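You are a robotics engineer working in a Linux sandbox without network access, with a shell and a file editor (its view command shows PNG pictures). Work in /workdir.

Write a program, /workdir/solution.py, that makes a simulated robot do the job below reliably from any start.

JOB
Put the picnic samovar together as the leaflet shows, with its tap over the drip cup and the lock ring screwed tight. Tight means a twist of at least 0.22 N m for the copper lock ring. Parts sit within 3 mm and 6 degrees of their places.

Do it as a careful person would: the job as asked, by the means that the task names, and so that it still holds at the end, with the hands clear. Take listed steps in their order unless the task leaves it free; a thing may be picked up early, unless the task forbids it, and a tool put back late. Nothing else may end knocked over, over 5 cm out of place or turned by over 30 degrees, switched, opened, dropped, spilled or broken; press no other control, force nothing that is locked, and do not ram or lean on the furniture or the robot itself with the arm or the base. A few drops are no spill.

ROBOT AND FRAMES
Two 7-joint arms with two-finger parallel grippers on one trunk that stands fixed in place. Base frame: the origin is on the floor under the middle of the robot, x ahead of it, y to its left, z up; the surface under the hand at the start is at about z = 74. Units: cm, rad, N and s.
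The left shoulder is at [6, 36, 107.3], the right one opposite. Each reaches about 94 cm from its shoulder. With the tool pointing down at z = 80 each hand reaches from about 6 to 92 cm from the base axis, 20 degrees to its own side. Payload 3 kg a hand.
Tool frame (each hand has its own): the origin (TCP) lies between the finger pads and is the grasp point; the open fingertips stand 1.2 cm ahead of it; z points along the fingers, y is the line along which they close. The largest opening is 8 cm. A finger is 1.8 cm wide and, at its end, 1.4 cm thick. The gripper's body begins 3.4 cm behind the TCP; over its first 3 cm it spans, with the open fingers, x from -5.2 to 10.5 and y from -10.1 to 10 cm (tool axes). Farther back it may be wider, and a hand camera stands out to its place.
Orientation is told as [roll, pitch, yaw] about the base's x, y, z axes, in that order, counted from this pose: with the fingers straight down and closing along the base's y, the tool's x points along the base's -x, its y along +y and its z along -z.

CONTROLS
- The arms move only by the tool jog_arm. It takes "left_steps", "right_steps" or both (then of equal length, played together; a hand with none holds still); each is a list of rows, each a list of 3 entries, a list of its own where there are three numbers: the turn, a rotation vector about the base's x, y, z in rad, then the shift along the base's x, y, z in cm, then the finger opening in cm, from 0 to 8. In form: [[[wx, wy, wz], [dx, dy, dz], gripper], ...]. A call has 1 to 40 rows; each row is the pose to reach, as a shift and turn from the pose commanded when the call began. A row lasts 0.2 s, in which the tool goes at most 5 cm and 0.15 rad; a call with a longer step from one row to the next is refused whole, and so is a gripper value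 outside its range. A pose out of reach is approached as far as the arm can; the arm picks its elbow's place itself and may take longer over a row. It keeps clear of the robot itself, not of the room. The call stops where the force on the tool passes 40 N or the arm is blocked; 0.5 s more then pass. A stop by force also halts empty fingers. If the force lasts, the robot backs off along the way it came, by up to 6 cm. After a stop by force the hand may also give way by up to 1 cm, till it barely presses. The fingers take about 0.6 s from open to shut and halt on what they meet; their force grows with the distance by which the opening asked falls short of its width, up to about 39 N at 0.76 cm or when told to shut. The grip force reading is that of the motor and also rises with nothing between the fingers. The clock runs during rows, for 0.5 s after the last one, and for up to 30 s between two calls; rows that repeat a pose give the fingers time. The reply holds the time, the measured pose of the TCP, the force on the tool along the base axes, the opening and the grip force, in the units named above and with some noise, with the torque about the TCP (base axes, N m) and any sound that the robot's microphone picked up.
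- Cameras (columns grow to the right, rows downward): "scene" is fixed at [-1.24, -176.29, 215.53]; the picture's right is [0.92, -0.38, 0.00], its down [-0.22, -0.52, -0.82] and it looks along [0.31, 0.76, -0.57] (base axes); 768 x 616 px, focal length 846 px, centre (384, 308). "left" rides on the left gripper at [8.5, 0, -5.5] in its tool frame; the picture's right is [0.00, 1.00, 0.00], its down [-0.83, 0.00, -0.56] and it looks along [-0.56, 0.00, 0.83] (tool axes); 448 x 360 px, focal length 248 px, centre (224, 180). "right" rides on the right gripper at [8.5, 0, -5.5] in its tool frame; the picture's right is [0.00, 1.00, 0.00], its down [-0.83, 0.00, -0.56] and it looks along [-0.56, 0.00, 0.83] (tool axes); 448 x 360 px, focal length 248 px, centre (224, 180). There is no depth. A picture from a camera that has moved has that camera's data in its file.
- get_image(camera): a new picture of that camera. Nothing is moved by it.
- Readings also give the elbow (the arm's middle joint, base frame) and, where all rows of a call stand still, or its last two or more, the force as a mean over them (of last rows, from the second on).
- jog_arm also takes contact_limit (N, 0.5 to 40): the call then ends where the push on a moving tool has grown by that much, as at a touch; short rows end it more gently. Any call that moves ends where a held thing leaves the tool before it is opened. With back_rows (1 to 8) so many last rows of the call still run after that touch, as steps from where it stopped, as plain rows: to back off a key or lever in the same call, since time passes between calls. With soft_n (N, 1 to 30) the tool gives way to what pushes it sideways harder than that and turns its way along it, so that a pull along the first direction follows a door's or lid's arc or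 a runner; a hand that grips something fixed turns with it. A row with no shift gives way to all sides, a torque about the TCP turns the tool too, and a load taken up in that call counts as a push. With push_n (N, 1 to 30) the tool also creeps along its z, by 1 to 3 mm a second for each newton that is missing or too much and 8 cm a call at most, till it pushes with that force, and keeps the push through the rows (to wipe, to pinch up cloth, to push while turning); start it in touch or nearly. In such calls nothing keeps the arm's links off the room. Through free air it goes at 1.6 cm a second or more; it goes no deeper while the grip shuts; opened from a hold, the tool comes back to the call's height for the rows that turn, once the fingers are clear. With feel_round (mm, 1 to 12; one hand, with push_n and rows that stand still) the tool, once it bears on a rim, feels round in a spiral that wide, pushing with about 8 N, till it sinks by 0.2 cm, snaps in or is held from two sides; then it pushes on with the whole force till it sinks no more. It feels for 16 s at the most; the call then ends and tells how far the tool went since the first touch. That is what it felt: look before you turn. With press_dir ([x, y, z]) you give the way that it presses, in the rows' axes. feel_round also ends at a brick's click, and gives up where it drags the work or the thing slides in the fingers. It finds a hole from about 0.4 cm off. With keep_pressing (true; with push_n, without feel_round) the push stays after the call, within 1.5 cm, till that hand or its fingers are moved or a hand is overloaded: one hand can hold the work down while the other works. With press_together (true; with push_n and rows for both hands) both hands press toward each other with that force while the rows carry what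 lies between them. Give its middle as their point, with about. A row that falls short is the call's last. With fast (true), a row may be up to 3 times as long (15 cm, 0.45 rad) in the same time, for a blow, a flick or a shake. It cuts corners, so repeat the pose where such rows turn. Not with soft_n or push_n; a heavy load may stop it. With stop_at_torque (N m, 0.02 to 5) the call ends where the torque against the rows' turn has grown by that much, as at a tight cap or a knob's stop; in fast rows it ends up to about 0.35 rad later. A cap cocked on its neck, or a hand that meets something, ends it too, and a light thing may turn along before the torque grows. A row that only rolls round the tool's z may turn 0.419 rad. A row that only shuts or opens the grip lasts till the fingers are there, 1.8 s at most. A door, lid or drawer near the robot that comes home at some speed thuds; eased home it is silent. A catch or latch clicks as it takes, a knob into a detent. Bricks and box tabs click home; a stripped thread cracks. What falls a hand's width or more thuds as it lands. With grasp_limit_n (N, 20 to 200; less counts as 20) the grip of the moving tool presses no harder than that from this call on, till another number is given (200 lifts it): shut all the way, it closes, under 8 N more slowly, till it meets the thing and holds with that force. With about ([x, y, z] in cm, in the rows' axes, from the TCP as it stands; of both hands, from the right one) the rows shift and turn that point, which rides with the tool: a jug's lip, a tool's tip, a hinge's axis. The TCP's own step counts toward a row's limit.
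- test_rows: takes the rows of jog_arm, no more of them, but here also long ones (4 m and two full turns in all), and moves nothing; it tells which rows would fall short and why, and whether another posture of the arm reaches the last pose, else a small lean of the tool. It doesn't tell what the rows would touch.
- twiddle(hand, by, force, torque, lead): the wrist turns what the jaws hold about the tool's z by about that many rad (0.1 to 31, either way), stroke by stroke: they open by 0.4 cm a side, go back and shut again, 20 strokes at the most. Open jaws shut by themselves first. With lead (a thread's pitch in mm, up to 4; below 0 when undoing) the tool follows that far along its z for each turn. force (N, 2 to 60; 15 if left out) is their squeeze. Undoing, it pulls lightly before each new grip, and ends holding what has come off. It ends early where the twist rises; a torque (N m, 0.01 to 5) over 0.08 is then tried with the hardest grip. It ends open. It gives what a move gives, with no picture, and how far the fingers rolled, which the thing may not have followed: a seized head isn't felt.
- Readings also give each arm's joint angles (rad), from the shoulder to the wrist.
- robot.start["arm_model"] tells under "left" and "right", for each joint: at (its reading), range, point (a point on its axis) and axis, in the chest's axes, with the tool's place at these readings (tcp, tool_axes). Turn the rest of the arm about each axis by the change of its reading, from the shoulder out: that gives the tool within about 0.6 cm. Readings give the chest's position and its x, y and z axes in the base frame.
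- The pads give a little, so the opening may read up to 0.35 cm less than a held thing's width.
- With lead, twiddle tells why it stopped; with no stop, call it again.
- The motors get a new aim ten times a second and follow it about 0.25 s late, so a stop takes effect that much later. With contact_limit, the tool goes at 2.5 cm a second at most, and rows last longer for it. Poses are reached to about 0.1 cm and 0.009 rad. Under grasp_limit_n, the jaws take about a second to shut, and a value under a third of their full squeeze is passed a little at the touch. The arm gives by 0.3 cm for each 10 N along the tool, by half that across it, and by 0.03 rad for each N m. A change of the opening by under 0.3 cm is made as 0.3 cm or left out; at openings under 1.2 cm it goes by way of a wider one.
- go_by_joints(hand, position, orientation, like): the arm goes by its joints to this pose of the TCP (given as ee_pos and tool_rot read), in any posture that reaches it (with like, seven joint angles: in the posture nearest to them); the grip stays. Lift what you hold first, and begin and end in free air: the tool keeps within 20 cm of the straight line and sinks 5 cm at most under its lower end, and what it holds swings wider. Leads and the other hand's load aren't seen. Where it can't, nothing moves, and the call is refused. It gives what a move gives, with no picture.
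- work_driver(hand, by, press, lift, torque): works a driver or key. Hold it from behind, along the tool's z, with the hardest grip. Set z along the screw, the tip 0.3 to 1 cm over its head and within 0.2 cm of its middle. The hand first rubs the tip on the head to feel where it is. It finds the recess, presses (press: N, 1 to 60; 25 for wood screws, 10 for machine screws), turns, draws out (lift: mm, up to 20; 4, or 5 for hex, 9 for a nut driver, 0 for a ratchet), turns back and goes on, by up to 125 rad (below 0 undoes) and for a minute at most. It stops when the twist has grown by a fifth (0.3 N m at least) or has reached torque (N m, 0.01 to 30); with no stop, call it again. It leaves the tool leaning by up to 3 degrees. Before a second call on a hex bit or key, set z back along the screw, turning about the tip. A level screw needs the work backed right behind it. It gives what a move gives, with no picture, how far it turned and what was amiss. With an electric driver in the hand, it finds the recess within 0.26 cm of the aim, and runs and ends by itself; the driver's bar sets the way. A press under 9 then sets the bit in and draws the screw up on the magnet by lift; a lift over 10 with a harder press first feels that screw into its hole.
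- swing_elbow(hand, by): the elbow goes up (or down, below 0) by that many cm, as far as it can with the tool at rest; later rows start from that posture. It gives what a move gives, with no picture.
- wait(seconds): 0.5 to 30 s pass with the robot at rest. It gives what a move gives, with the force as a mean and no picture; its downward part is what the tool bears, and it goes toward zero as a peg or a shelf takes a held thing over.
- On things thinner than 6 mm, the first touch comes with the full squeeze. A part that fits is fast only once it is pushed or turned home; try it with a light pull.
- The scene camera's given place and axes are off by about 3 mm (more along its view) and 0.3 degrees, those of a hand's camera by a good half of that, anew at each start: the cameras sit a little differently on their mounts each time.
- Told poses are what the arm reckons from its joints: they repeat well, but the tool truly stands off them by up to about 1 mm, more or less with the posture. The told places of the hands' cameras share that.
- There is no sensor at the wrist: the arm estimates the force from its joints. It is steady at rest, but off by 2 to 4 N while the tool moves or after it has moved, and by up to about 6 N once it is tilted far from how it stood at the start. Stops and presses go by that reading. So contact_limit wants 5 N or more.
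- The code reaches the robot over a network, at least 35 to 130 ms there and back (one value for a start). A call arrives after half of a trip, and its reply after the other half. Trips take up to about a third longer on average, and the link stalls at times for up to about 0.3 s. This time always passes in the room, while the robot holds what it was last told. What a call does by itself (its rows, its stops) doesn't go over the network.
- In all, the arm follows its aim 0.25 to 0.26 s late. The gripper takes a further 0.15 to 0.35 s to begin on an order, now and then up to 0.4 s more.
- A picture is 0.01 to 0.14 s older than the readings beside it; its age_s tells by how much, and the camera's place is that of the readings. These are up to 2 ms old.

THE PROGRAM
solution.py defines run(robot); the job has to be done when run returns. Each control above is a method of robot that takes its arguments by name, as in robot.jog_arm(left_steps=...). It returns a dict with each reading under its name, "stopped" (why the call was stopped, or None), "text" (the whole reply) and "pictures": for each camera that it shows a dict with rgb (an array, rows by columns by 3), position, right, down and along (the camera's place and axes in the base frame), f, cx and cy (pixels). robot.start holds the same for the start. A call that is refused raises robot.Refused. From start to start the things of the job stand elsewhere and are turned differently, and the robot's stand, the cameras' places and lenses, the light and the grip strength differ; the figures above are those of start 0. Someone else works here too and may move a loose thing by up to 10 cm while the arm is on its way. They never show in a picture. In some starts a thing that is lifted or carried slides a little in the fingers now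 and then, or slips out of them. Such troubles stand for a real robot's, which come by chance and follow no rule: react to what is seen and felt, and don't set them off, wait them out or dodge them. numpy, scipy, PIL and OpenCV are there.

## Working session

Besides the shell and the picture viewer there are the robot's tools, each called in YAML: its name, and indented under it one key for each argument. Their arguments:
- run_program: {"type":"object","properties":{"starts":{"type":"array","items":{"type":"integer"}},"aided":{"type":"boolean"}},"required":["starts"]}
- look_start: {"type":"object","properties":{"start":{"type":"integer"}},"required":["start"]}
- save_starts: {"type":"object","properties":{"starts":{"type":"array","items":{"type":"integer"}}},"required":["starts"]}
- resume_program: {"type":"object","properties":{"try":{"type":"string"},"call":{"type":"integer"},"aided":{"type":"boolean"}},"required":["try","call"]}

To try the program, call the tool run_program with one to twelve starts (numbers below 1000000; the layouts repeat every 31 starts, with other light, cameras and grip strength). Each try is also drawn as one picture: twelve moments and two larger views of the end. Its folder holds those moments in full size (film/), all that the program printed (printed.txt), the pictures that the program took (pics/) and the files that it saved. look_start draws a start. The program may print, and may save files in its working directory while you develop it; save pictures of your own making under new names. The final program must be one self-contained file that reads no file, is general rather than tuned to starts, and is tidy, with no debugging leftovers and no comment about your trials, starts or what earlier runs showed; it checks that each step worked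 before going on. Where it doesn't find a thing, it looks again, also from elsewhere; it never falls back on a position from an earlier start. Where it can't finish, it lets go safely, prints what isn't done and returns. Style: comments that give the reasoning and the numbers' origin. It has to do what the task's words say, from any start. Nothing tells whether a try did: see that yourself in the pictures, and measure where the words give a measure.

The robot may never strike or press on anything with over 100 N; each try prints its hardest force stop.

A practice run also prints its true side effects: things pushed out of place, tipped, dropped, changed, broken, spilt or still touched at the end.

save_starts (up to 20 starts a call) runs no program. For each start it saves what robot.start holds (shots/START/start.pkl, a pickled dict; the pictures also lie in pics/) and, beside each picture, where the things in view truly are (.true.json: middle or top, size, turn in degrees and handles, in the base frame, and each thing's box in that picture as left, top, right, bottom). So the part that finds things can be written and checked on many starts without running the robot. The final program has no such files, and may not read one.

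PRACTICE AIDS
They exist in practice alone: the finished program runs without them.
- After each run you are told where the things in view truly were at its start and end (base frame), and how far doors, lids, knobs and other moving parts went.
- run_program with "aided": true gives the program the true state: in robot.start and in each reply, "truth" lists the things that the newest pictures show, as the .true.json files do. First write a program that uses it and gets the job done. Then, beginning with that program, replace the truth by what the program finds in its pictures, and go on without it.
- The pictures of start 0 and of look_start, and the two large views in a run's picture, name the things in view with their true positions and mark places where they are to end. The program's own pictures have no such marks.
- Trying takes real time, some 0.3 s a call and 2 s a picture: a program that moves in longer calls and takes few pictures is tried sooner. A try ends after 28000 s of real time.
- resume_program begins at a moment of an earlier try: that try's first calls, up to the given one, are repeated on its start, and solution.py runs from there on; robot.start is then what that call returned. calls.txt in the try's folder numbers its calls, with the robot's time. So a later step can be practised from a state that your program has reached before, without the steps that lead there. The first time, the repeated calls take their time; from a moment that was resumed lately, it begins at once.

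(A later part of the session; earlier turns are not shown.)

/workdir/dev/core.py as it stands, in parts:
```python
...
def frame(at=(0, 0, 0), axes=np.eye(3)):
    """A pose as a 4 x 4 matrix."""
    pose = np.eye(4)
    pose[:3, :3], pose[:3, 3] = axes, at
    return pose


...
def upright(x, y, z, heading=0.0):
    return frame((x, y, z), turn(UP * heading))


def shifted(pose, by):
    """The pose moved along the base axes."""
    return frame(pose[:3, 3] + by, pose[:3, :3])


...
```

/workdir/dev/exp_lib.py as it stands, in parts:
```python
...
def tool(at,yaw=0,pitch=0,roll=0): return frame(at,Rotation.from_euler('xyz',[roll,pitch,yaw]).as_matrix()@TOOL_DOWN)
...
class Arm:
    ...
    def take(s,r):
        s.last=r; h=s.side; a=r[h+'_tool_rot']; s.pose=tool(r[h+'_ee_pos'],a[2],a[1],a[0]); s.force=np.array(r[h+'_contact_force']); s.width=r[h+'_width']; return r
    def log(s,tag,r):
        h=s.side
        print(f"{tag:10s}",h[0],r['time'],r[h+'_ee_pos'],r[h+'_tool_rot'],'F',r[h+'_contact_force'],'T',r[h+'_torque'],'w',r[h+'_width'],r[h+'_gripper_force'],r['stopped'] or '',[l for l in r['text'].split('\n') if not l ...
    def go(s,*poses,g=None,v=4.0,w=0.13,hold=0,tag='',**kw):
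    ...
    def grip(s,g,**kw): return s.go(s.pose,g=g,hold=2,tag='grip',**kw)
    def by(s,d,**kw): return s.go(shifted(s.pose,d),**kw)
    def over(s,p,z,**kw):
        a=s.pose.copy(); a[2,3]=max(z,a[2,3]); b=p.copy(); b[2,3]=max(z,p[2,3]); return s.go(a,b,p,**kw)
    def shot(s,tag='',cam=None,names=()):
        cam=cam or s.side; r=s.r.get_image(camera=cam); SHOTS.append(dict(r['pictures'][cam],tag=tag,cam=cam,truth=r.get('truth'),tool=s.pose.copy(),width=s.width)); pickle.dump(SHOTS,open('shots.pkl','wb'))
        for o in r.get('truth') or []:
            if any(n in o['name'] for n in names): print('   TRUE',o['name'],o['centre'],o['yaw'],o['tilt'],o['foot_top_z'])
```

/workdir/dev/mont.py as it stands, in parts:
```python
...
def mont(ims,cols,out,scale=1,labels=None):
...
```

```bash
cd /workdir && cut -c1-200 runs/008_start0/printed.txt | sed -n '42,125p'; tail -25 runs/008_start0/calls.txt | cut -c1-200
```

```text
at grate   l 55.0 [73.54, 19.85, 77.38] [-0.002, 0.002, 0.897] F [-0.9, -1.2, 0.4] T [0.01, 0.01, 0.08] w 2.02 0.0  
at grate   l 55.9 [73.53, 19.85, 77.38] [0.0, -0.007, 0.906] F [-0.5, -1.3, 0.4] T [0.05, 0.01, 0.02] w 2.02 0.1  
grip       l 57.5 [73.53, 19.85, 77.38] [0.0, -0.007, 0.906] F [-0.6, -1.3, 0.4] T [0.04, -0.01, 0.02] w 1.12 39.0  
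lift       l 59.3 [73.54, 19.81, 80.44] [0.0, -0.007, 0.906] F [0.1, -1.3, -0.4] T [0.0, 0.02, -0.04] w 1.12 39.1  
   TRUE iron grate [73.6, 19.8, 79.1] -91.0 0 [77.7, 80.5]
over       l 63.3 [76.2, -0.2, 83.86] [0.004, 0.002, -0.003] F [-0.3, -1.4, 0.2] T [0.05, 0.08, -0.14] w 1.12 38.6  
fix        l 64.4 [76.36, -0.11, 83.96] [0.004, 0.002, -0.003] F [-0.6, -1.6, 0.1] T [0.13, 0.05, -0.1] w 1.12 39.1  
   TRUE iron grate [76.3, -0.2, 82.6] -143.0 0 [81.1, 84.0]
down       l 67.8 [76.27, -0.21, 81.39] [-0.004, -0.002, 0.003] F [0.6, -1.8, 0.6] T [0.19, 0.11, -0.04] w 1.12 38.7 stopped in row 14 (left hand): the force on the tool changed by as much as was aske
   bottom at 4.540000000000006
   TRUE iron grate [76.3, -0.3, 80.0] -143.0 0 [78.6, 81.4]
grip       l 69.4 [76.27, -0.21, 81.38] [-0.004, -0.002, 0.003] F [0.4, -1.7, 0.6] T [0.17, 0.14, -0.02] w 2.02 0.0  
           l 70.7 [76.24, -0.18, 86.43] [-0.004, -0.002, 0.003] F [-0.3, -1.0, 1.6] T [0.17, -0.18, -0.03] w 2.02 0.1  
   TRUE samovar foot [72.1, 0.0, 77.0] -93.0 0 [74.0, 80.0]
   TRUE iron grate [76.3, -0.3, 80.0] -143.0 0 [78.6, 81.4]
hover      l 74.5 [80.83, 32.19, 92.94] [-0.004, -0.002, 0.002] F [-0.2, -2.1, -0.1] T [0.15, 0.06, 0.08] w 6.44 0.1  
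at tank    l 75.9 [80.75, 32.19, 88.81] [0.008, 0.005, 0.002] F [-0.3, -1.3, 0.3] T [0.16, 0.01, 0.04] w 6.44 0.0  
at tank    l 76.8 [80.76, 32.23, 88.86] [-0.003, 0.0, -0.007] F [-0.4, -1.1, 0.1] T [0.22, 0.1, 0.04] w 6.44 0.1  
grip       l 78.4 [80.76, 32.2, 88.85] [0.0, 0.0, -0.007] F [-0.3, -1.5, 0.0] T [0.24, 0.12, 0.03] w 3.78 39.5  
lift       l 80.2 [80.8, 32.26, 91.87] [-0.002, 0.0, -0.007] F [0.6, -1.4, -5.6] T [-0.01, 0.08, 0.01] w 3.81 39.0  
   TRUE samovar tank [77.9, 32.2, 85.5] -91.0 0 [77.6, 93.4]
   TRUE samovar tank tray [74.7, 28.3, 74.9] -91.0 0 [74.0, 75.8]
over       l 84.4 [76.27, -0.18, 96.3] [-0.003, -0.004, -0.024] F [-0.6, -2.1, -5.3] T [0.21, 0.04, 0.0] w 3.81 39.2  
fix        l 85.5 [76.22, -0.16, 96.33] [0.0, 0.003, -0.025] F [-0.8, -1.8, -5.6] T [0.15, -0.01, 0.05] w 3.81 39.4  
   TRUE samovar tank [73.3, -0.1, 90.0] -92.0 0 [82.0, 97.9]
   TRUE samovar tank tray [74.7, 28.3, 74.9] -91.0 0 [74.0, 75.8]
down       l 89.1 [76.28, -0.13, 93.49] [0.0, 0.002, -0.025] F [-1.1, -1.4, -3.8] T [0.03, -0.07, -0.03] w 3.81 39.0 stopped in row 15 (left hand): the force on the tool changed by as much as was aske
   bottom at 5.189999999999998
   TRUE samovar tank [73.4, -0.1, 87.1] -92.0 0 [79.2, 95.0]
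   TRUE samovar tank tray [74.7, 28.3, 74.9] -91.0 0 [74.0, 75.8]
grip       l 90.9 [76.28, -0.13, 93.48] [0.0, 0.002, -0.025] F [-0.9, -1.5, 0.6] T [0.07, 0.05, -0.1] w 6.5 0.0  
           l 92.1 [76.17, -0.18, 98.42] [0.0, 0.002, -0.025] F [-0.5, -1.0, 0.2] T [0.07, -0.07, 0.0] w 6.5 0.0  
   TRUE samovar foot [72.1, 0.0, 77.0] -93.0 0 [74.0, 80.0]
   TRUE samovar tank [73.4, -0.1, 87.1] -92.0 0 [79.2, 95.0]
   TRUE samovar tank tray [74.7, 28.3, 74.9] -91.0 0 [74.0, 75.8]
tank z 79.12
           l 93.2 [76.15, -0.05, 103.01] [-0.002, -0.002, -0.025] F [-0.1, -1.9, -0.2] T [0.12, 0.0, -0.05] w 6.5 0.0  
   TRUE samovar foot [72.1, 0.0, 77.0] -93.0 0 [74.0, 80.0]
   TRUE ash drawer [76.1, -2.3, 75.4] -93.0 0 [74.4, 76.4]
   TRUE samovar tank [73.4, -0.1, 87.1] -92.0 0 [79.2, 95.0]
   TRUE iron grate [76.3, -0.3, 80.0] -143.0 0 [78.6, 81.4]
   TRUE brass drip cup [65.3, 0.3, 75.7] -91.0 0 [74.4, 77.0]
   TRUE samovar tank tray [74.7, 28.3, 74.9] -91.0 0 [74.0, 75.8]
hover      l 97.1 [64.49, 19.98, 82.83] [0.005, -0.251, -0.004] F [-0.4, -1.7, 0.5] T [0.1, 0.01, 0.15] w 5.01 0.0  
at key     l 98.5 [64.55, 20.08, 78.7] [-0.004, -0.244, 0.007] F [-1.1, -2.0, 0.4] T [0.2, -0.15, 0.01] w 5.01 0.1  
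at key     l 99.4 [64.54, 20.02, 78.81] [0.002, -0.257, -0.004] F [-1.1, -1.7, 0.4] T [0.06, 0.06, 0.0] w 5.01 0.1  
grip       l 101.0 [64.55, 20.02, 78.83] [0.002, -0.257, -0.004] F [-1.3, -1.7, 0.3] T [-0.01, 0.01, 0.04] w 2.46 38.8  
lift       l 102.8 [64.55, 20.02, 81.8] [0.002, -0.257, -0.004] F [-0.6, -2.9, -1.1] T [0.19, -0.02, -0.06] w 2.46 38.6  
   TRUE tap key [64.5, 20.0, 80.2] -91.0 1 [77.5, 82.8]
over       l 107.2 [67.69, 0.21, 88.96] [-0.003, -0.246, -0.043] F [-0.9, -2.0, -1.3] T [0.08, -0.21, 0.07] w 2.46 39.5  
fix        l 108.3 [67.82, 0.23, 88.93] [0.005, -0.25, -0.045] F [-0.4, -2.2, -1.0] T [0.0, -0.1, 0.0] w 2.46 38.8  
   TRUE tap key [67.8, 0.2, 87.3] -93.0 1 [84.6, 89.9]
down       l 112.1 [67.72, 0.25, 85.88] [-0.001, -0.255, -0.049] F [0.1, -1.6, 1.7] T [0.02, 0.03, -0.07] w 2.46 38.6 stopped in row 16 (left hand): the force on the tool changed by as much as was ask
   bottom at 7.679999999999993
   TRUE tap key [67.7, 0.2, 84.3] -93.0 1 [81.6, 86.9]
grip       l 113.7 [67.72, 0.23, 85.8] [-0.001, -0.255, -0.049] F [-0.1, -1.0, -0.6] T [0.05, 0.06, -0.05] w 4.98 0.0  
           l 114.9 [67.71, 0.28, 90.73] [-0.001, -0.253, -0.049] F [1.3, -1.0, -0.9] T [-0.01, 0.14, 0.06] w 4.98 0.1  
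   TRUE samovar foot [72.1, 0.0, 77.0] -93.0 0 [74.0, 80.0]
   TRUE tap key [67.8, 0.2, 84.4] -93.0 0 [81.8, 87.0]
           l 118.9 [44.97, 39.98, 105.03] [-0.002, 0.002, 0.002] F [-0.2, -1.5, -0.5] T [0.14, -0.01, 0.02] w 4.98 0.0  
hover      r 123.2 [82.43, -40.37, 81.27] [0.0, -0.002, 0.0] F [-2.3, 0.1, -1.1] T [-0.13, -0.1, 0.16] w 7.45 0.1  
at lid     r 124.7 [82.44, -40.4, 77.35] [0.0, -0.002, 0.0] F [-2.8, 1.0, 0.1] T [-0.13, -0.28, 0.16] w 7.45 0.0  
at lid     r 125.7 [82.37, -40.36, 77.29] [0.003, 0.005, 0.0] F [-3.6, 1.1, 0.9] T [-0.16, -0.29, 0.06] w 7.45 0.1  
grip       r 127.8 [82.4, -40.26, 77.4] [-0.002, 0.003, 0.0] F [-4.4, 1.0, 3.5] T [-0.24, -0.3, 0.01] w 4.93 38.8  
lift       r 129.6 [82.3, -40.3, 80.28] [-0.004, 0.003, 0.0] F [-3.9, -1.7, -0.3] T [-0.06, -0.39, 0.12] w 4.93 38.6  
   TRUE samovar ring lid [82.2, -40.4, 78.8] -87.0 0 [77.4, 80.1]
over       r 134.8 [76.57, -2.62, 105.95] [0.0, 0.0, 0.003] F [-2.6, -0.9, -1.4] T [0.01, -0.23, 0.13] w 4.93 38.6  
fix        r 136.2 [76.22, -0.19, 98.88] [0.003, 0.002, -0.004] F [-2.9, -0.8, -1.0] T [-0.04, -0.3, -0.1] w 4.93 38.6  
   TRUE samovar ring lid [76.2, -0.3, 97.4] -87.0 0 [96.0, 98.7]
down       r 142.5 [76.29, -0.13, 92.7] [0.0, 0.0, 0.002] F [-3.2, 1.2, 0.5] T [-0.13, -0.43, 0.19] w 4.93 38.6 stopped in row 29 (right hand): the force on the tool changed by as much as was asked; t
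   bottom at 16.0
   TRUE samovar ring lid [76.3, -0.2, 91.2] -86.0 0 [89.9, 92.5]
grip       r 144.1 [76.29, -0.14, 92.69] [0.0, 0.0, 0.002] F [-3.5, 0.5, 0.9] T [-0.06, -0.33, 0.18] w 7.53 0.0  
           r 145.3 [76.24, -0.14, 97.66] [-0.001, 0.0, 0.002] F [-2.5, 0.7, 0.1] T [-0.17, -0.27, -0.04] w 7.53 0.1  
   TRUE samovar foot [72.1, 0.0, 77.0] -93.0 0 [74.0, 80.0]
   TRUE samovar ring lid [76.3, -0.3, 91.2] -86.0 0 [89.9, 92.5]
           r 146.4 [76.02, -0.24, 103.73] [0.0, -0.002, 0.0] F [-2.2, 0.0, -1.7] T [-0.08, -0.01, 0.0] w 7.53 0.1  
hover      l 149.6 [64.13, 35.48, 79.92] [-0.002, 0.002, 0.002] F [0.0, -0.9, 0.1] T [-0.15, -0.09, -0.06] w 7.48 0.0  
at ring    l 150.9 [64.02, 35.64, 75.9] [-0.002, 0.002, 0.002] F [0.4, -1.1, -0.6] T [0.15, 0.13, 0.15] w 7.48 0.0  
at ring    l 152.0 [64.01, 35.51, 75.89] [0.007, -0.002, -0.007] F [0.2, -1.3, -0.5] T [0.14, 0.17, 0.16] w 7.48 0.1  
grip       l 153.6 [64.01, 35.52, 75.89] [0.005, -0.002, -0.007] F [0.0, -1.3, -0.1] T [0.18, 0.18, 0.15] w 5.57 38.9  
lift       l 155.4 [64.04, 35.5, 78.92] [0.005, -0.002, -0.007] F [-0.1, -1.1, -1.5] T [0.07, 0.2, 0.1] w 5.57 39.2  
   TRUE samovar ring lid [76.3, -0.3, 91.2] -86.0 0 [89.9, 92.5]
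   TRUE copper lock ring [64.1, 35.5, 78.2] -91.0 0 [77.6, 78.8]
94 127.8 s get_image
95 129.6 s jog_arm
96 129.6 s get_image
97 134.8 s jog_arm
98 136.2 s jog_arm
99 136.2 s get_image
100 142.5 s jog_arm
101 142.6 s get_image
102 144.1 s jog_arm
103 145.3 s jog_arm
104 145.3 s get_image
105 146.4 s jog_arm
106 149.6 s jog_arm
107 149.6 s get_image
108 150.9 s jog_arm
109 152.0 s jog_arm
110 153.6 s jog_arm
111 153.6 s get_image
112 155.4 s jog_arm
113 155.4 s get_image
114 162.0 s jog_arm
115 162.9 s jog_arm
116 163.0 s get_image
117 165.0 s jog_arm
118 165.1 s get_image
```

```bash
cd /workdir && cat > dev/t.py <<'EOF'
import json,glob,numpy as np,pickle
for k in range(20):
    things={}
    for f in glob.glob(f'shots/{k}/pics/*.true.json'):
        d=json.load(open(f))
        for o in (d if isinstance(d,list) else d.get('things',d.get('truth',[]))): things[o['name']]=o
    f=things.get('samovar foot')
    if not f: print(k,'no foot',list(things)); continue
    psi=np.radians(f['yaw']+90); ax=np.array(f['centre'][:2])+4.15*np.array([np.cos(psi),np.sin(psi)])
    dl=np.hypot(ax[0]-6,ax[1]-36); dr=np.hypot(ax[0]-6,ax[1]+36)
    g=lambda n:(things[n]['centre'][:2],things[n]['yaw']+90) if n in things else None
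    print(k,ax.round(1),f['yaw']+90,'L',round(dl,1),'R',round(dr,1),'trays',g('samovar tank tray'),g('china teapot tray'),'leaf',g('samovar leaflet'),'lid',g('samovar ring lid'))
EOF
python3 dev/t.py; ls shots/0/pics
```

```text
0 [76.2 -0.2] -3.0 L 79.0 R 78.8 trays ([74.7, 28.3], -1.0) ([73.5, -35.0], 3.0) leaf None lid ([82.3, -40.5], 3.0)
1 [84.4 -7.5] -19.0 L 89.7 R 83.5 trays ([73.2, 19.4], 1.0) ([74.8, -41.3], 8.0) leaf None lid ([84.0, -46.1], 8.0)
2 [76.4  0.1] -1.0 L 79.1 R 79.2 trays ([75.3, 27.6], 8.0) ([75.9, -33.7], 4.0) leaf None lid ([84.8, -39.0], 4.0)
3 [83.8  0.9] -18.0 L 85.4 R 86.2 trays ([73.4, 27.6], 2.0) ([74.5, -33.6], -1.0) leaf None lid ([82.9, -39.7], -1.0)
4 [73.8 -4.4] -1.0 L 79.0 R 74.9 trays ([73.5, 28.6], -2.0) ([74.3, -33.4], -2.0) leaf None lid ([82.7, -39.6], -2.0)
5 [75.2 -2.3] -7.0 L 79.1 R 77.0 trays ([74.1, 27.2], -3.0) ([73.7, -33.8], -6.0) leaf None lid ([81.5, -40.7], -6.0)
6 [ 81.3 -11.1] 16.0 L 88.8 R 79.3 trays ([78.6, 24.0], 2.0) ([79.1, -39.9], -5.0) leaf None lid ([87.1, -46.6], -5.0)
7 [85.   8.7] 4.0 L 83.6 R 90.8 trays ([78.3, 32.3], -5.0) ([77.5, -30.8], 1.0) leaf None lid ([86.1, -36.7], 1.0)
8 [72.7  4.6] 13.0 L 73.7 R 78.1 trays None ([76.4, -27.5], -3.0) leaf None lid ([84.6, -34.0], -3.0)
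9 [78.4  0.2] -16.0 L 80.8 R 80.9 trays ([74.2, 27.9], 6.0) None leaf None lid ([81.3, -42.8], -5.0)
10 [79.9  3.8] 30.0 L 80.6 R 83.9 trays ([79.4, 32.4], -7.0) ([79.6, -27.7], 7.0) leaf None lid ([88.7, -32.6], 7.0)
11 [73.4 -6.9] -25.0 L 79.8 R 73.4 trays ([74.5, 25.2], -1.0) ([73.4, -31.8], 4.0) leaf None lid ([82.2, -37.2], 4.0)
12 [83.5 -7.8] -13.0 L 89.1 R 82.5 trays ([73.6, 23.6], -4.0) ([76.1, -33.2], 4.0) leaf None lid ([85.1, -38.5], 4.0)
13 [ 78.7 -12.7] -14.0 L 87.5 R 76.4 trays ([74.9, 20.4], 11.0) ([75.1, -41.7], 0.0) leaf None lid ([83.5, -47.8], 0.0)
14 [ 79.2 -10.4] -12.0 L 86.6 R 77.5 trays ([74.5, 18.8], 0.0) None leaf None lid ([82.2, -53.2], -7.0)
15 [82.7 -9.9] 15.0 L 89.4 R 81.0 trays ([79.4, 20.9], 3.0) ([78.6, -38.3], -3.0) leaf None lid ([86.8, -44.6], -3.0)
16 [84.3 -4.2] -13.0 L 88.1 R 84.5 trays ([75.2, 33.8], 5.0) ([76.5, -28.0], -3.0) leaf None lid ([84.7, -34.5], -3.0)
17 [73.  -6.5] -2.0 L 79.4 R 73.2 trays ([73.9, 27.2], -3.0) ([74.5, -32.0], 1.0) leaf None lid ([83.1, -37.9], 1.0)
18 [79.3 -5.7] 16.0 L 84.3 R 79.3 trays ([79.6, 26.1], 4.0) ([77.9, -35.0], 0.0) leaf None lid ([86.4, -41.0], 0.0)
19 [80.7 -5.5] -5.0 L 85.5 R 80.7 trays ([74.6, 24.7], 6.0) ([76.0, -33.4], 2.0) leaf None lid ([84.7, -39.1], 2.0)
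000_left.json
000_left.png
000_left.true.json
000_right.json
000_right.png
000_right.true.json
000_scene.json
000_scene.png
000_scene.true.json
```

View /workdir/start0/pics/000_scene.png

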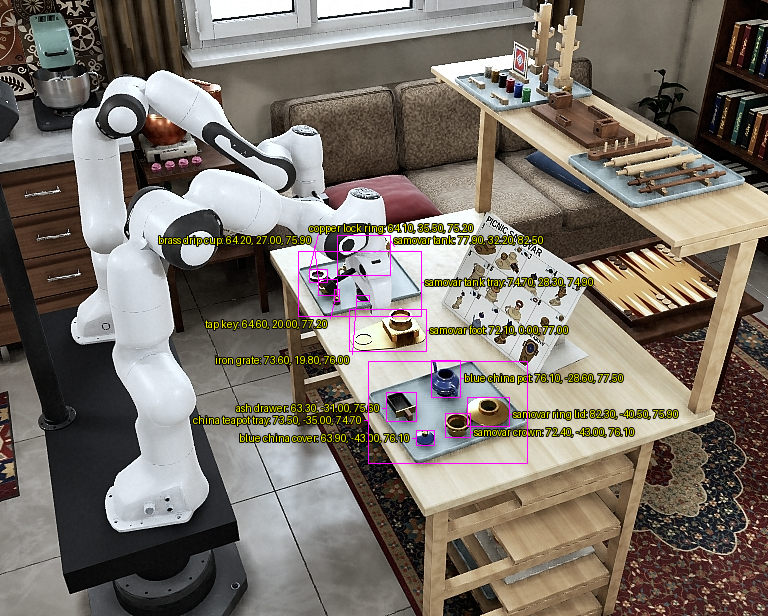

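```bash
cd /workdir && cat dev/rect.py dev/mont.py dev/sh.py; cat > dev/t.py <<'EOF'
import sys; sys.path.append('dev')
import pickle,numpy as np,cv2
from mont import mont
ims=[]
for k in range(20):
    s=pickle.load(open(f'shots/{k}/start.pkl','rb')); p=s['pictures']['scene']
    X,Y=np.meshgrid(np.arange(110,45,-0.4),np.arange(70,-70,-0.4),indexing='ij')
    P=np.stack([X,Y,74+0*X],-1)-p['position']
    u=P@p['right']/(P@p['along'])*p['f']+p['cx']; v=P@p['down']/(P@p['along'])*p['f']+p['cy']
    im=cv2.remap(np.ascontiguousarray(p['rgb']),u.astype('f4'),v.astype('f4'),cv2.INTER_LINEAR)
    r=int((110-55.5)/0.4); im[r,::3]=(255,0,0)
    ims.append(im)
mont(ims,4,'dev/a.png',1,[str(k) for k in range(20)])
EOF
python3 dev/t.py
```

```text
import pickle,numpy as np,cv2,sys,glob
sys.path.append('dev')
from mont import mont
from scipy.spatial.transform import Rotation as Rot
S=pickle.load(open('runs/005_start0/shots.pkl','rb')); CAL=pickle.load(open('dev/cal005.pkl','rb'))
def cam(s):
    x=CAL[s['cam']]; R=np.c_[s['right'],s['down'],s['along']]
    return s['position']+R@x[:3], R@Rot.from_rotvec(x[3:]).as_matrix()
def rz(a): return Rot.from_euler('z',a,degrees=True).as_matrix()
def rect(i,o,ex,ey,xr,yr,k=40):
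    s=S[i]; P,R=cam(s)
    xs=np.arange(xr[0],xr[1],1/k); ys=np.arange(yr[1],yr[0],-1/k)
    X=np.array(o)+xs[None,:,None]*ex+ys[:,None,None]*ey
    c=(X-P)@R; u=(c[...,0]/c[...,2]*248+223.5).astype(np.float32); v=(c[...,1]/c[...,2]*248+179.5).astype(np.float32)
    im=cv2.remap(s['rgb'],u,v,cv2.INTER_CUBIC); im=(255*(im/255.)**0.75).astype(np.uint8); g=im.copy()
    for x in range(int(np.ceil(xr[0])),int(xr[1])+1):
        a=int(round((x-xr[0])*k)); cv2.line(g,(a,0),(a,len(ys)),(255,0,0) if x==0 else (0,255,255),1); cv2.putText(im,str(x),(a+2,12),0,0.45,(255,0,0),1)
    for y in range(int(np.ceil(yr[0])),int(yr[1])+1):
        a=int(round((yr[1]-y)*k)); cv2.line(g,(0,a),(len(xs),a),(255,0,0) if y==0 else (0,255,255),1); cv2.putText(im,str(y),(2,a-2),0,0.45,(255,0,0),1)
    return cv2.addWeighted(im,0.65,g,0.35,0)
def top(i,o,psi,z,xr,yr,k=40): R=rz(psi); return rect(i,np.array(o)+[0,0,z],R[:,0],R[:,1],xr,yr,k)
def side(i,o,xr,yr,k=40,ex=None):
    P,R=cam(S[i]); d=np.array(o)-P
    if ex is None: ex=np.array([d[1],-d[0],0])/np.hypot(*d[:2])
    return rect(i,o,ex,np.array([0,0,1.]),xr,yr,k)
import sys,glob
from PIL import Image,ImageDraw
def mont(ims,cols,out,scale=1,labels=None):
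    ims=[m if isinstance(m,Image.Image) else Image.fromarray(m) for m in ims]
    w=int(max(m.width for m in ims)*scale); h=int(max(m.height for m in ims)*scale)
    M=Image.new('RGB',(w*cols,h*((len(ims)+cols-1)//cols)))
    for i,m in enumerate(ims):
        m=m.resize((int(m.width*scale),int(m.height*scale)),Image.LANCZOS)
        if labels: ImageDraw.Draw(m).text((3,3),str(labels[i]),fill=(255,0,0))
        M.paste(m,(w*(i%cols),h*(i//cols)))
    M.save(out)
if __name__=='__main__':
    out,cols,scale=sys.argv[1],int(sys.argv[2]),float(sys.argv[3])
    mont([Image.open(f).convert('RGB') for f in sys.argv[4:]],cols,out,scale,[f.split('/')[-1] for f in sys.argv[4:]])
import pickle,sys,glob
sys.path.append('dev')
from mont import *
S=pickle.load(open(glob.glob(f'runs/{sys.argv[1]}*/shots.pkl')[0],'rb'))
idx=eval(sys.argv[2]); cols=int(sys.argv[3]); sc=float(sys.argv[4])
mont([S[i]['rgb'][::-1,::-1].copy() if S[i]['cam']!='scene' else S[i]['rgb'] for i in idx],cols,sys.argv[5] if len(sys.argv)>5 else 'dev/a.png',sc,[f"{i} {S[i]['tag']}" for i in idx])
print(len(S))
```

View /workdir/dev/a.png

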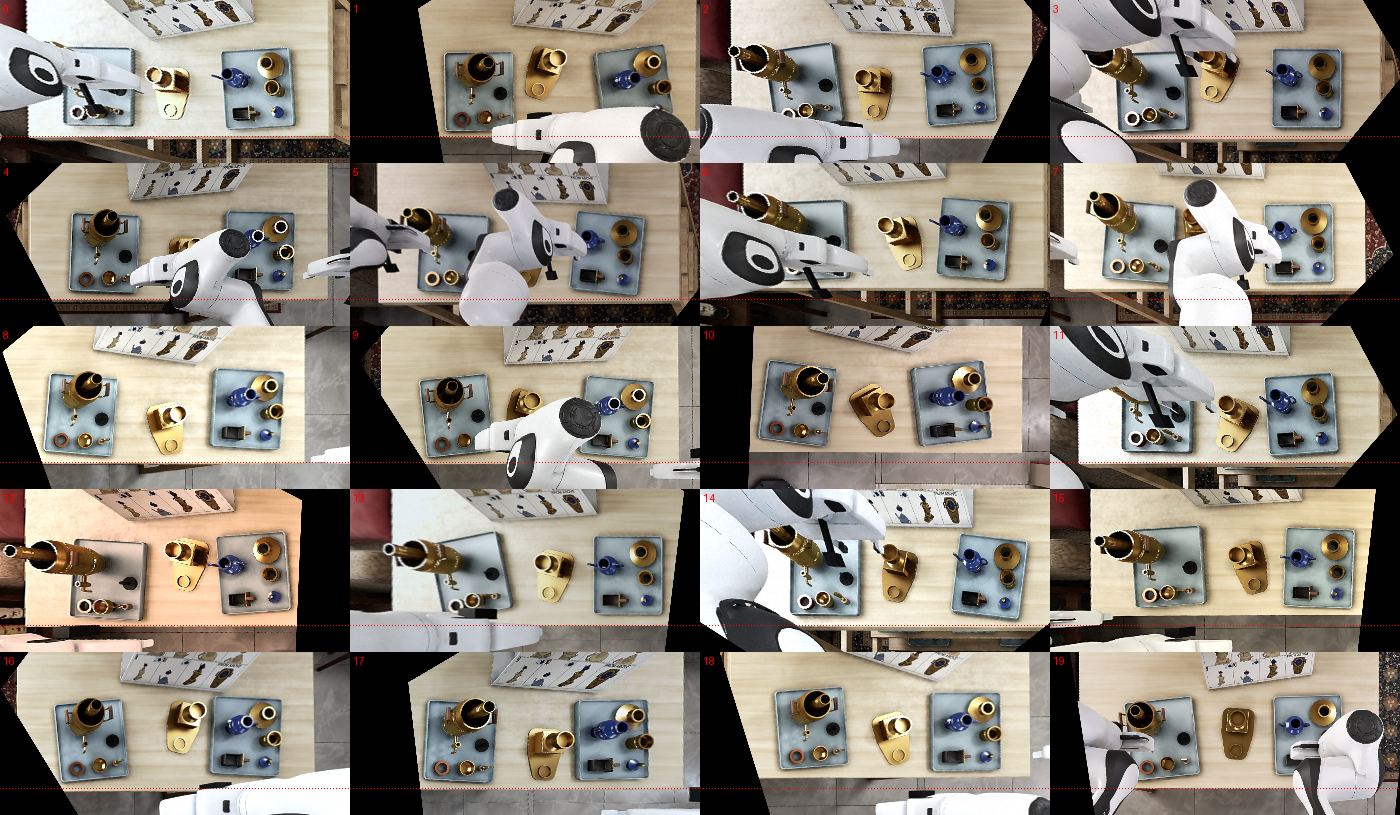

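```bash
cd /workdir && cat dev/core.py dev/exp_lib.py > solution.py && cat >> solution.py <<'EOF'
def run(robot):
    L,R=Arm(robot,'left'),Arm(robot,'right')
    R.g=7.5
    R.go(tool([65,-15,104]),tool([45,-40,105])); print(R.last['text'])
    ax=np.array([76.27,-0.17,79.15]); h=1.3; N=['ring','tank','foot']
    L.over(tool([64.04,35.55,80]),100,g=7.5); L.go(tool([64.04,35.55,74.6+h]),v=1.5,hold=2); L.grip(0); L.by([0,0,4]); L.shot('ring lifted',names=['lock'])
    L.over(tool(ax+[0,0,16.6+h]),100,v=3,hold=1); L.go(tool(ax+[0,0,16.6+h]),hold=2,tag='fix'); L.shot('ring over',names=N)
    L.go(tool(ax+[0,0,13+h]),v=0.25,contact_limit=6,tag='down'); print('bottom at',L.pose[2,3]-h-ax[2]); L.shot('ring down',names=N)
    for k in range(8):
        r=L.take(robot.twiddle(hand='left',by=3.14,force=15,lead=2.0)); L.g=L.width; L.log('twiddle',r); print(r['text']); L.shot('twiddled',names=N)
EOF
```

```text
(no output)
```

resume_program:
  try: "008_start0"
  call: 105
  aided: true

```text
start 0: the program ran to its end; ended at 298 s after 27 calls; force stops 0; side effects: none; picture: runs/009_start0/film.png
truly, at the start (base frame, cm): samovar foot middle [72.1, 0.0, 77.0], turned -93.0 degrees; ash drawer middle [63.3, -31.0, 75.6], turned -87.0 degrees; samovar tank middle [77.9, 32.2, 82.5], turned -91.0 degrees; iron grate middle [73.6, 19.8, 76.0], turned -91.0 degrees; samovar ring lid middle [82.3, -40.5, 75.9], turned -87.0 degrees; tap key middle [64.6, 20.0, 77.2], turned -91.0 degrees; brass drip cup middle [64.2, 27.0, 75.9], turned -91.0 degrees; samovar crown middle [72.4, -43.0, 76.1], turned -87.0 degrees; blue china cover middle [63.9, -43.0, 76.1], turned -87.0 degrees; blue china pot middle [76.1, -28.6, 77.5], turned -87.0 degrees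; copper lock ring middle [64.1, 35.5, 75.2], turned -91.0 degrees; samovar tank tray middle [74.7, 28.3, 74.9], turned -91.0 degrees; china teapot tray middle [73.5, -35.0, 74.7], turned -87.0 degrees
truly, at the end (base frame, cm): samovar foot middle [72.1, 0.0, 77.0], turned -93.0 degrees; ash drawer middle [76.1, -2.3, 75.4], turned -93.0 degrees; samovar tank middle [73.4, -0.5, 87.1], turned -86.0 degrees; samovar ring lid middle [76.4, -0.3, 91.2], turned -79.0 degrees; tap key middle [67.7, -0.9, 84.4], turned -86.0 degrees; brass drip cup middle [65.3, 0.3, 75.7], turned -91.0 degrees; samovar crown middle [72.4, -43.0, 76.1], turned -87.0 degrees; blue china cover middle [63.9, -43.0, 76.1], turned -87.0 degrees; blue china pot middle [76.1, -28.6, 77.5], turned -87.0 degrees; copper lock ring middle [76.3, -0.3, 93.1], turned -89.0 degrees; samovar leaflet middle [106.0, -11.1, 87.3], turned -80.0 degrees; samovar tank tray middle [74.7, 28.3, 74.9], turned -91.0 degrees; china teapot tray middle [73.5, -35.0, 74.7], turned -87.0 degrees
7] T [0.11, -0.11, -0.06] w 7.08 0.1  ['fingers rolled: 3.142', 'strokes: 2']
time: 280.4
left_ee_pos: [76.36, -0.14, 93.91]
left_tool_rot: [-0.009, -0.007, 3.136]
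left_contact_force: [-0.3, -1.6, 0.7]
left_mean force: [-0.08, -1.52, 0.67]
left_torque: [0.11, -0.11, -0.06]
left_width: 7.08
left_gripper_force: 0.1
left_joint angles: [0.304, 1.054, 0.38, 0.801, -0.344, 1.342, -2.566]
left_elbow: [34.87, 23.71, 116.19]
right_ee_pos: [45.16, -39.95, 105.05]
right_tool_rot: [0.001, -0.003, 0.005]
right_contact_force: [-1.9, -1.5, -0.5]
right_mean force: [-1.85, -1.46, -0.56]
right_torque: [-0.01, -0.02, 0.12]
right_width: 7.53
right_gripper_force: 0.0
right_joint angles: [0.166, -0.466, -0.255, 2.585, -0.133, 1.011, 0.003]
right_elbow: [-0.61, -39.2, 139.11]
chest position: [0.0, -0.01, 107.29]
chest axes: [[1.0, 0.0, 0.0], [0.0, 1.0, 0.0], [0.0, 0.0, 1.0]]
fingers rolled: 3.142
strokes: 2
   TRUE samovar foot [72.1, 0.0, 77.0] -93.0 0 [74.0, 80.0]
   TRUE samovar tank [79.2, 0.0, 87.1] 94.0 0 [79.2, 95.0]
   TRUE samovar ring lid [76.2, -0.1, 91.2] 100.0 0 [89.9, 92.5]
   TRUE copper lock ring [76.3, -0.2, 93.1] 90.0 0 [92.5, 93.7]
   TRUE samovar tank tray [74.7, 28.3, 74.9] -91.0 0 [74.0, 75.8]
twiddle    l 297.9 [76.45, -0.2, 93.88] [-0.01, -0.002, 3.138] F [-0.6, -1.3, 0.5] T [0.15, 0.03, 0.05] w 7.06 0.0  ['fingers rolled: 3.142', 'strokes: 2']
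time: 297.9
left_ee_pos: [76.45, -0.2, 93.88]
left_tool_rot: [-0.01, -0.002, 3.138]
left_contact_force: [-0.6, -1.3, 0.5]
left_mean force: [-0.42, -1.55, 0.33]
left_torque: [0.15, 0.03, 0.05]
left_width: 7.06
left_gripper_force: 0.0
left_joint angles: [0.307, 1.058, 0.377, 0.798, -0.346, 1.339, -2.562]
left_elbow: [34.89, 23.59, 116.08]
right_ee_pos: [45.16, -39.94, 105.04]
right_tool_rot: [0.001, -0.003, 0.005]
right_contact_force: [-3.9, -2.2, 0.6]
right_mean force: [-3.85, -2.18, 0.62]
right_torque: [0.15, -0.33, -0.04]
right_width: 7.53
right_gripper_force: 0.1
right_joint angles: [0.166, -0.466, -0.255, 2.585, -0.133, 1.011, 0.002]
right_elbow: [-0.61, -39.2, 139.11]
chest position: [0.0, -0.01, 107.29]
chest axes: [[1.0, 0.0, 0.0], [0.0, 1.0, 0.0], [0.0, 0.0, 1.0]]
fingers rolled: 3.142
strokes: 2
   TRUE samovar foot [72.1, 0.0, 77.0] -93.0 0 [74.0, 80.0]
   TRUE samovar tank [73.4, -0.5, 87.1] -86.0 0 [79.2, 95.0]
   TRUE samovar ring lid [76.4, -0.3, 91.2] -79.0 0 [89.9, 92.5]
   TRUE copper lock ring [76.3, -0.3, 93.1] -89.0 0 [92.5, 93.7]
   TRUE samovar tank tray [74.7, 28.3, 74.9] -91.0 0 [74.0, 75.8]
```

```bash
cd /workdir && grep -vE "^(left_|right_|chest|time)" runs/009_start0/printed.txt | grep -vE "tray|foot" | cut -c1-230; python3 dev/sh.py 009 "[0,1,2,3,4,5]" 3 1
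```

```text
           r 151.1 [45.15, -39.91, 105.01] [0.0, -0.003, 0.005] F [-3.5, 1.0, -0.2] T [-0.19, -0.33, -0.02] w 7.53 0.0  
right joints allow a turn about the tool's z of: [2.967, -4.363]
           l 154.4 [64.1, 35.58, 80.01] [-0.002, 0.002, 0.002] F [-0.3, -1.6, 0.2] T [0.12, 0.09, 0.13] w 7.48 0.0  
           l 156.0 [64.0, 35.52, 75.87] [-0.002, 0.002, 0.002] F [-0.3, -0.4, -0.4] T [-0.12, 0.13, 0.18] w 7.48 0.2  
grip       l 157.6 [63.99, 35.49, 75.88] [0.005, -0.002, 0.002] F [0.1, -1.0, -0.5] T [0.0, 0.18, 0.08] w 5.57 38.4  
           l 158.5 [63.96, 35.51, 79.87] [0.005, -0.002, 0.002] F [-0.7, -2.3, -1.5] T [0.13, 0.05, 0.02] w 5.57 39.3  
   TRUE copper lock ring [64.0, 35.4, 79.2] -91.0 0 [78.6, 79.8]
           l 163.5 [76.23, -0.18, 97.0] [0.002, 0.0, -0.003] F [-0.2, -0.9, -3.0] T [-0.07, -0.11, 0.25] w 5.57 39.0  
fix        l 164.7 [76.31, -0.2, 97.11] [0.002, 0.0, -0.003] F [-0.5, -1.3, -2.1] T [-0.04, 0.01, 0.21] w 5.57 38.9  
   TRUE samovar tank [73.4, -0.1, 87.1] -93.0 0 [79.2, 95.0]
   TRUE samovar ring lid [76.3, -0.3, 91.2] -86.0 0 [89.9, 92.5]
   TRUE copper lock ring [76.4, -0.3, 96.4] -91.0 0 [95.8, 97.0]
down       l 168.1 [76.26, -0.14, 94.42] [-0.002, 0.0, -0.004] F [0.3, -1.4, -0.6] T [0.34, -0.17, 0.1] w 5.57 39.3 stopped in row 14 (left hand): the force on the tool changed by as much as was asked; the commanded pose now lies 
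bottom at 13.969999999999999
   TRUE samovar tank [73.4, -0.1, 87.1] -93.0 0 [79.2, 95.0]
   TRUE samovar ring lid [76.3, -0.2, 91.2] -86.0 0 [89.9, 92.5]
   TRUE copper lock ring [76.3, -0.2, 93.7] -91.0 0 [93.1, 94.3]
twiddle    l 176.2 [76.17, -0.07, 94.28] [0.007, 0.002, -3.138] F [-0.1, -1.6, 0.3] T [0.2, -0.12, 0.02] w 7.08 0.1  ['fingers rolled: 3.142', 'strokes: 2']
fingers rolled: 3.142
strokes: 2
   TRUE samovar tank [73.3, 0.1, 87.1] -97.0 0 [79.2, 95.0]
   TRUE samovar ring lid [76.3, -0.3, 91.2] -91.0 0 [89.9, 92.5]
   TRUE copper lock ring [76.2, -0.3, 93.6] 89.0 0 [93.0, 94.2]
twiddle    l 193.7 [76.25, -0.15, 94.21] [0.011, -0.004, 3.14] F [0.3, -1.6, 0.4] T [0.15, 0.02, -0.01] w 7.08 0.1  ['fingers rolled: 3.142', 'strokes: 2']
fingers rolled: 3.142
strokes: 2
   TRUE samovar tank [73.3, 0.1, 87.1] -98.0 0 [79.2, 95.0]
   TRUE samovar ring lid [76.3, -0.3, 91.2] -91.0 0 [89.9, 92.5]
   TRUE copper lock ring [76.2, -0.3, 93.5] -91.0 0 [92.9, 94.1]
twiddle    l 210.9 [76.29, -0.22, 94.12] [0.007, -0.007, -3.14] F [0.1, -1.1, 0.5] T [0.06, -0.01, -0.01] w 7.08 0.0  ['fingers rolled: 3.142', 'strokes: 2']
fingers rolled: 3.142
strokes: 2
   TRUE samovar tank [73.4, 0.2, 87.1] -99.0 0 [79.2, 95.0]
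   TRUE samovar ring lid [76.3, -0.4, 91.2] -93.0 0 [89.9, 92.5]
   TRUE copper lock ring [76.3, -0.3, 93.4] 89.0 0 [92.8, 94.0]
twiddle    l 228.2 [76.33, -0.24, 94.01] [-0.002, -0.007, -3.14] F [-0.6, -1.8, -0.2] T [0.14, -0.07, 0.11] w 7.08 0.0  ['fingers rolled: 3.142', 'strokes: 2']
fingers rolled: 3.142
strokes: 2
   TRUE samovar tank [73.4, 0.2, 87.1] -99.0 0 [79.2, 95.0]
   TRUE samovar ring lid [76.3, -0.4, 91.2] -93.0 0 [89.9, 92.5]
   TRUE copper lock ring [76.3, -0.3, 93.3] -91.0 0 [92.7, 93.9]
twiddle    l 245.7 [76.3, -0.22, 93.98] [0.0, -0.01, 3.136] F [-0.3, -1.4, -0.3] T [0.22, 0.02, 0.07] w 7.08 0.0  ['fingers rolled: 3.142', 'strokes: 2']
fingers rolled: 3.142
strokes: 2
   TRUE samovar tank [73.4, 0.2, 87.1] -100.0 0 [79.2, 95.0]
   TRUE samovar ring lid [76.3, -0.4, 91.2] -94.0 0 [89.9, 92.5]
   TRUE copper lock ring [76.3, -0.3, 93.2] 89.0 0 [92.6, 93.8]
twiddle    l 263.3 [76.39, -0.23, 93.93] [-0.009, -0.007, 3.14] F [-0.7, -2.3, -0.6] T [0.14, 0.02, -0.1] w 7.06 0.1  ['fingers rolled: 3.142', 'strokes: 2']
fingers rolled: 3.142
strokes: 2
   TRUE samovar tank [73.5, 0.3, 87.1] -103.0 0 [79.2, 95.0]
   TRUE samovar ring lid [76.4, -0.4, 91.2] -96.0 0 [89.9, 92.5]
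   TRUE copper lock ring [76.3, -0.3, 93.1] -90.0 0 [92.5, 93.7]
twiddle    l 280.4 [76.36, -0.14, 93.91] [-0.009, -0.007, 3.136] F [-0.3, -1.6, 0.7] T [0.11, -0.11, -0.06] w 7.08 0.1  ['fingers rolled: 3.142', 'strokes: 2']
fingers rolled: 3.142
strokes: 2
   TRUE samovar tank [79.2, 0.0, 87.1] 94.0 0 [79.2, 95.0]
   TRUE samovar ring lid [76.2, -0.1, 91.2] 100.0 0 [89.9, 92.5]
   TRUE copper lock ring [76.3, -0.2, 93.1] 90.0 0 [92.5, 93.7]
twiddle    l 297.9 [76.45, -0.2, 93.88] [-0.01, -0.002, 3.138] F [-0.6, -1.3, 0.5] T [0.15, 0.03, 0.05] w 7.06 0.0  ['fingers rolled: 3.142', 'strokes: 2']
fingers rolled: 3.142
strokes: 2
   TRUE samovar tank [73.4, -0.5, 87.1] -86.0 0 [79.2, 95.0]
   TRUE samovar ring lid [76.4, -0.3, 91.2] -79.0 0 [89.9, 92.5]
   TRUE copper lock ring [76.3, -0.3, 93.1] -89.0 0 [92.5, 93.7]
11
```

View /workdir/dev/a.png

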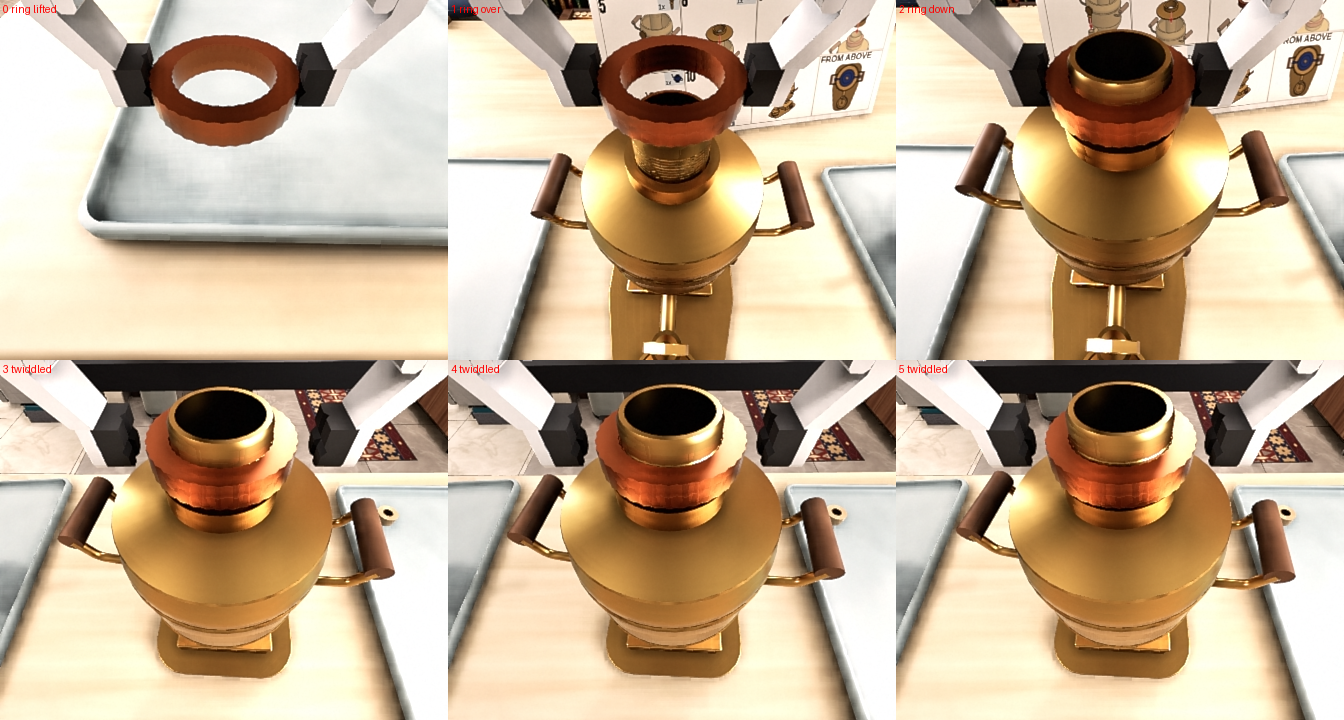

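```bash
cd /workdir && tail -22 runs/009_start0/calls.txt; cat dev/core.py dev/exp_lib.py > solution.py && cat >> solution.py <<'EOF'
def run(robot):
    L,R=Arm(robot,'left'),Arm(robot,'right'); L.g=L.width
    N=['ring','tank','foot']
    tank=upright(76.3,-0.2,79.15,np.radians(-9.5))
    G=tank@tool([0,-7.8,9.62],np.pi/2,-1.1)
    pre=G@frame((0,0,-6))
    R.go(tool([60,-35,100],np.pi/2*0.8,-0.5),shifted(pre,[0,-4,3]),pre,g=7,hold=1,tag='pre'); print(R.last['text']); R.shot('pre',names=N); R.shot('scene',cam='scene')
    R.go(G,v=1,contact_limit=8,hold=1,tag='at handle'); R.shot('at handle',names=N); R.grip(5.3);R.shot('straddle',names=N); R.shot('scene',cam='scene')
    for tq in (0.3,0.3,0.5,0.8,1.2,2.0):
        r=L.take(robot.twiddle(hand='left',by=6.28,force=15,lead=2.0,torque=tq)); L.g=L.width; R.take(r); L.log('twiddle %.1f'%tq,r); R.log('',r); R.shot('twiddled',names=N)
EOF
```

```text
111 158.5 s get_image
112 163.5 s jog_arm
113 164.7 s jog_arm
114 164.7 s get_image
115 168.1 s jog_arm
116 168.2 s get_image
117 176.2 s twiddle
118 176.3 s get_image
119 193.7 s twiddle
120 193.8 s get_image
121 210.9 s twiddle
122 210.9 s get_image
123 228.2 s twiddle
124 228.3 s get_image
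125 245.7 s twiddle
126 245.8 s get_image
127 263.3 s twiddle
128 263.3 s get_image
129 280.4 s twiddle
130 280.5 s get_image
131 297.9 s twiddle
132 298.0 s get_image
```

resume_program:
  try: "009_start0"
  call: 126
  aided: true

```text
start 0: the program ran to its end; ended at 392 s after 20 calls; force stops 0; side effects: picnic samovar tank is still touched; picture: runs/010_start0/film.png
truly, at the start (base frame, cm): samovar foot middle [72.1, 0.0, 77.0], turned -93.0 degrees; ash drawer middle [63.3, -31.0, 75.6], turned -87.0 degrees; samovar tank middle [77.9, 32.2, 82.5], turned -91.0 degrees; iron grate middle [73.6, 19.8, 76.0], turned -91.0 degrees; samovar ring lid middle [82.3, -40.5, 75.9], turned -87.0 degrees; tap key middle [64.6, 20.0, 77.2], turned -91.0 degrees; brass drip cup middle [64.2, 27.0, 75.9], turned -91.0 degrees; samovar crown middle [72.4, -43.0, 76.1], turned -87.0 degrees; blue china cover middle [63.9, -43.0, 76.1], turned -87.0 degrees; blue china pot middle [76.1, -28.6, 77.5], turned -87.0 degrees; copper lock ring middle [64.1, 35.5, 75.2], turned -91.0 degrees; samovar tank tray middle [74.7, 28.3, 74.9], turned -91.0 degrees; china teapot tray middle [73.5, -35.0, 74.7], turned -87.0 degrees
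truly, at the end (base frame, cm): samovar foot middle [72.1, -0.1, 77.0], turned -93.0 degrees; ash drawer middle [76.2, -2.4, 75.4], turned -93.0 degrees; samovar tank middle [74.1, -0.9, 87.9], turned -103.0 degrees; samovar ring lid middle [77.3, -2.3, 91.6], turned -97.0 degrees; tap key middle [68.6, 0.6, 85.8], turned -93.0 degrees; brass drip cup middle [65.4, 0.3, 75.7], turned -91.0 degrees; samovar crown middle [72.4, -43.0, 76.1], turned -87.0 degrees; blue china cover middle [63.9, -43.0, 76.1], turned -87.0 degrees; blue china pot middle [76.1, -28.6, 77.5], turned -87.0 degrees; copper lock ring middle [77.4, -2.5, 93.4], turned -111.0 degrees; china teapot tray middle [73.5, -35.0, 74.7], turned -87.0 degrees; samovar leaflet middle [106.0, -11.1, 87.3], turned -80.0 degrees; samovar tank tray middle [74.7, 28.3, 74.9], turned -91.0 degrees
foot [72.1, 0.0, 77.0] -93.0 0 [74.0, 80.0]
   TRUE samovar tank [73.5, 0.2, 87.1] -100.0 0 [79.2, 95.0]
   TRUE samovar ring lid [76.4, -0.4, 91.2] -94.0 0 [89.9, 92.5]
   TRUE copper lock ring [76.4, -0.3, 93.1] -106.0 0 [92.5, 93.7]
   TRUE samovar tank tray [74.7, 28.3, 74.9] -91.0 0 [74.0, 75.8]
twiddle 0.8 l 343.0 [76.59, -0.2, 93.97] [-0.003, 0.002, -2.689] F [-0.6, -1.5, -1.1] T [0.1, 0.02, -0.04] w 7.0 0.0  ['fingers rolled: 6.283', 'strokes: 3']
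           r 343.0 [74.92, -7.76, 88.75] [-0.003, -1.1, 1.413] F [-4.6, 1.8, -0.9] T [-0.16, -0.24, -0.18] w 5.66 19.1  ['fingers rolled: 6.283', 'strokes: 3']
   TRUE samovar foot [72.1, -0.1, 77.0] -93.0 0 [74.0, 80.0]
   TRUE samovar tank [73.6, 0.2, 87.1] -101.0 0 [79.2, 95.1]
   TRUE samovar ring lid [76.5, -0.4, 91.2] -95.0 0 [89.9, 92.6]
   TRUE copper lock ring [76.5, -0.3, 93.1] -108.0 0 [92.5, 93.7]
   TRUE samovar tank tray [74.7, 28.3, 74.9] -91.0 0 [74.0, 75.8]
twiddle 1.2 l 390.1 [76.87, 0.12, 95.8] [-0.017, -0.002, -1.211] F [-1.1, -0.1, 0.1] T [0.17, 0.04, 0.07] w 0.0 30.1 the grip shut on nothing ['fingers rolled: 2.339', 'strokes: 2', 'stopped: the grip shut on nothing']
           r 390.1 [74.98, -8.03, 88.94] [-0.012, -1.1, 1.414] F [-4.3, -3.2, 4.1] T [0.08, -0.25, -0.3] w 5.18 0.1 the grip shut on nothing ['fingers rolled: 2.339', 'strokes: 2', 'stopped: the grip shut on nothing']
   TRUE samovar foot [72.1, -0.1, 77.0] -93.0 0 [74.0, 80.0]
   TRUE samovar tank [74.2, -0.9, 87.9] -103.0 11 [77.9, 97.8]
   TRUE samovar ring lid [77.3, -2.3, 91.6] -97.0 11 [89.0, 94.2]
   TRUE copper lock ring [77.4, -2.5, 93.4] -111.0 11 [92.1, 94.8]
   TRUE samovar tank tray [74.7, 28.3, 74.9] -91.0 0 [74.0, 75.8]
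twiddle 2.0 l 392.2 [76.87, 0.12, 95.79] [-0.017, -0.002, -1.211] F [-1.0, -0.1, 0.0] T [0.17, 0.06, 0.06] w 0.0 29.6 the jaws are shut, and hold nothing ['fingers rolled: 0.0', 'strokes: 0', 'stopped: the jaws are shut, and hold nothing']
           r 392.2 [74.98, -8.04, 88.94] [-0.012, -1.1, 1.414] F [-4.2, -3.3, 3.9] T [0.09, -0.26, -0.3] w 5.18 0.0 the jaws are shut, and hold nothing ['fingers rolled: 0.0', 'strokes: 0', 'stopped: the jaws are shut, and hold nothing']
   TRUE samovar foot [72.1, -0.1, 77.0] -93.0 0 [74.0, 80.0]
   TRUE samovar tank [74.1, -0.9, 87.9] -103.0 11 [77.9, 97.8]
   TRUE samovar ring lid [77.3, -2.3, 91.6] -97.0 11 [89.0, 94.1]
   TRUE copper lock ring [77.4, -2.5, 93.4] -111.0 11 [92.1, 94.8]
   TRUE samovar tank tray [74.7, 28.3, 74.9] -91.0 0 [74.0, 75.8]
```

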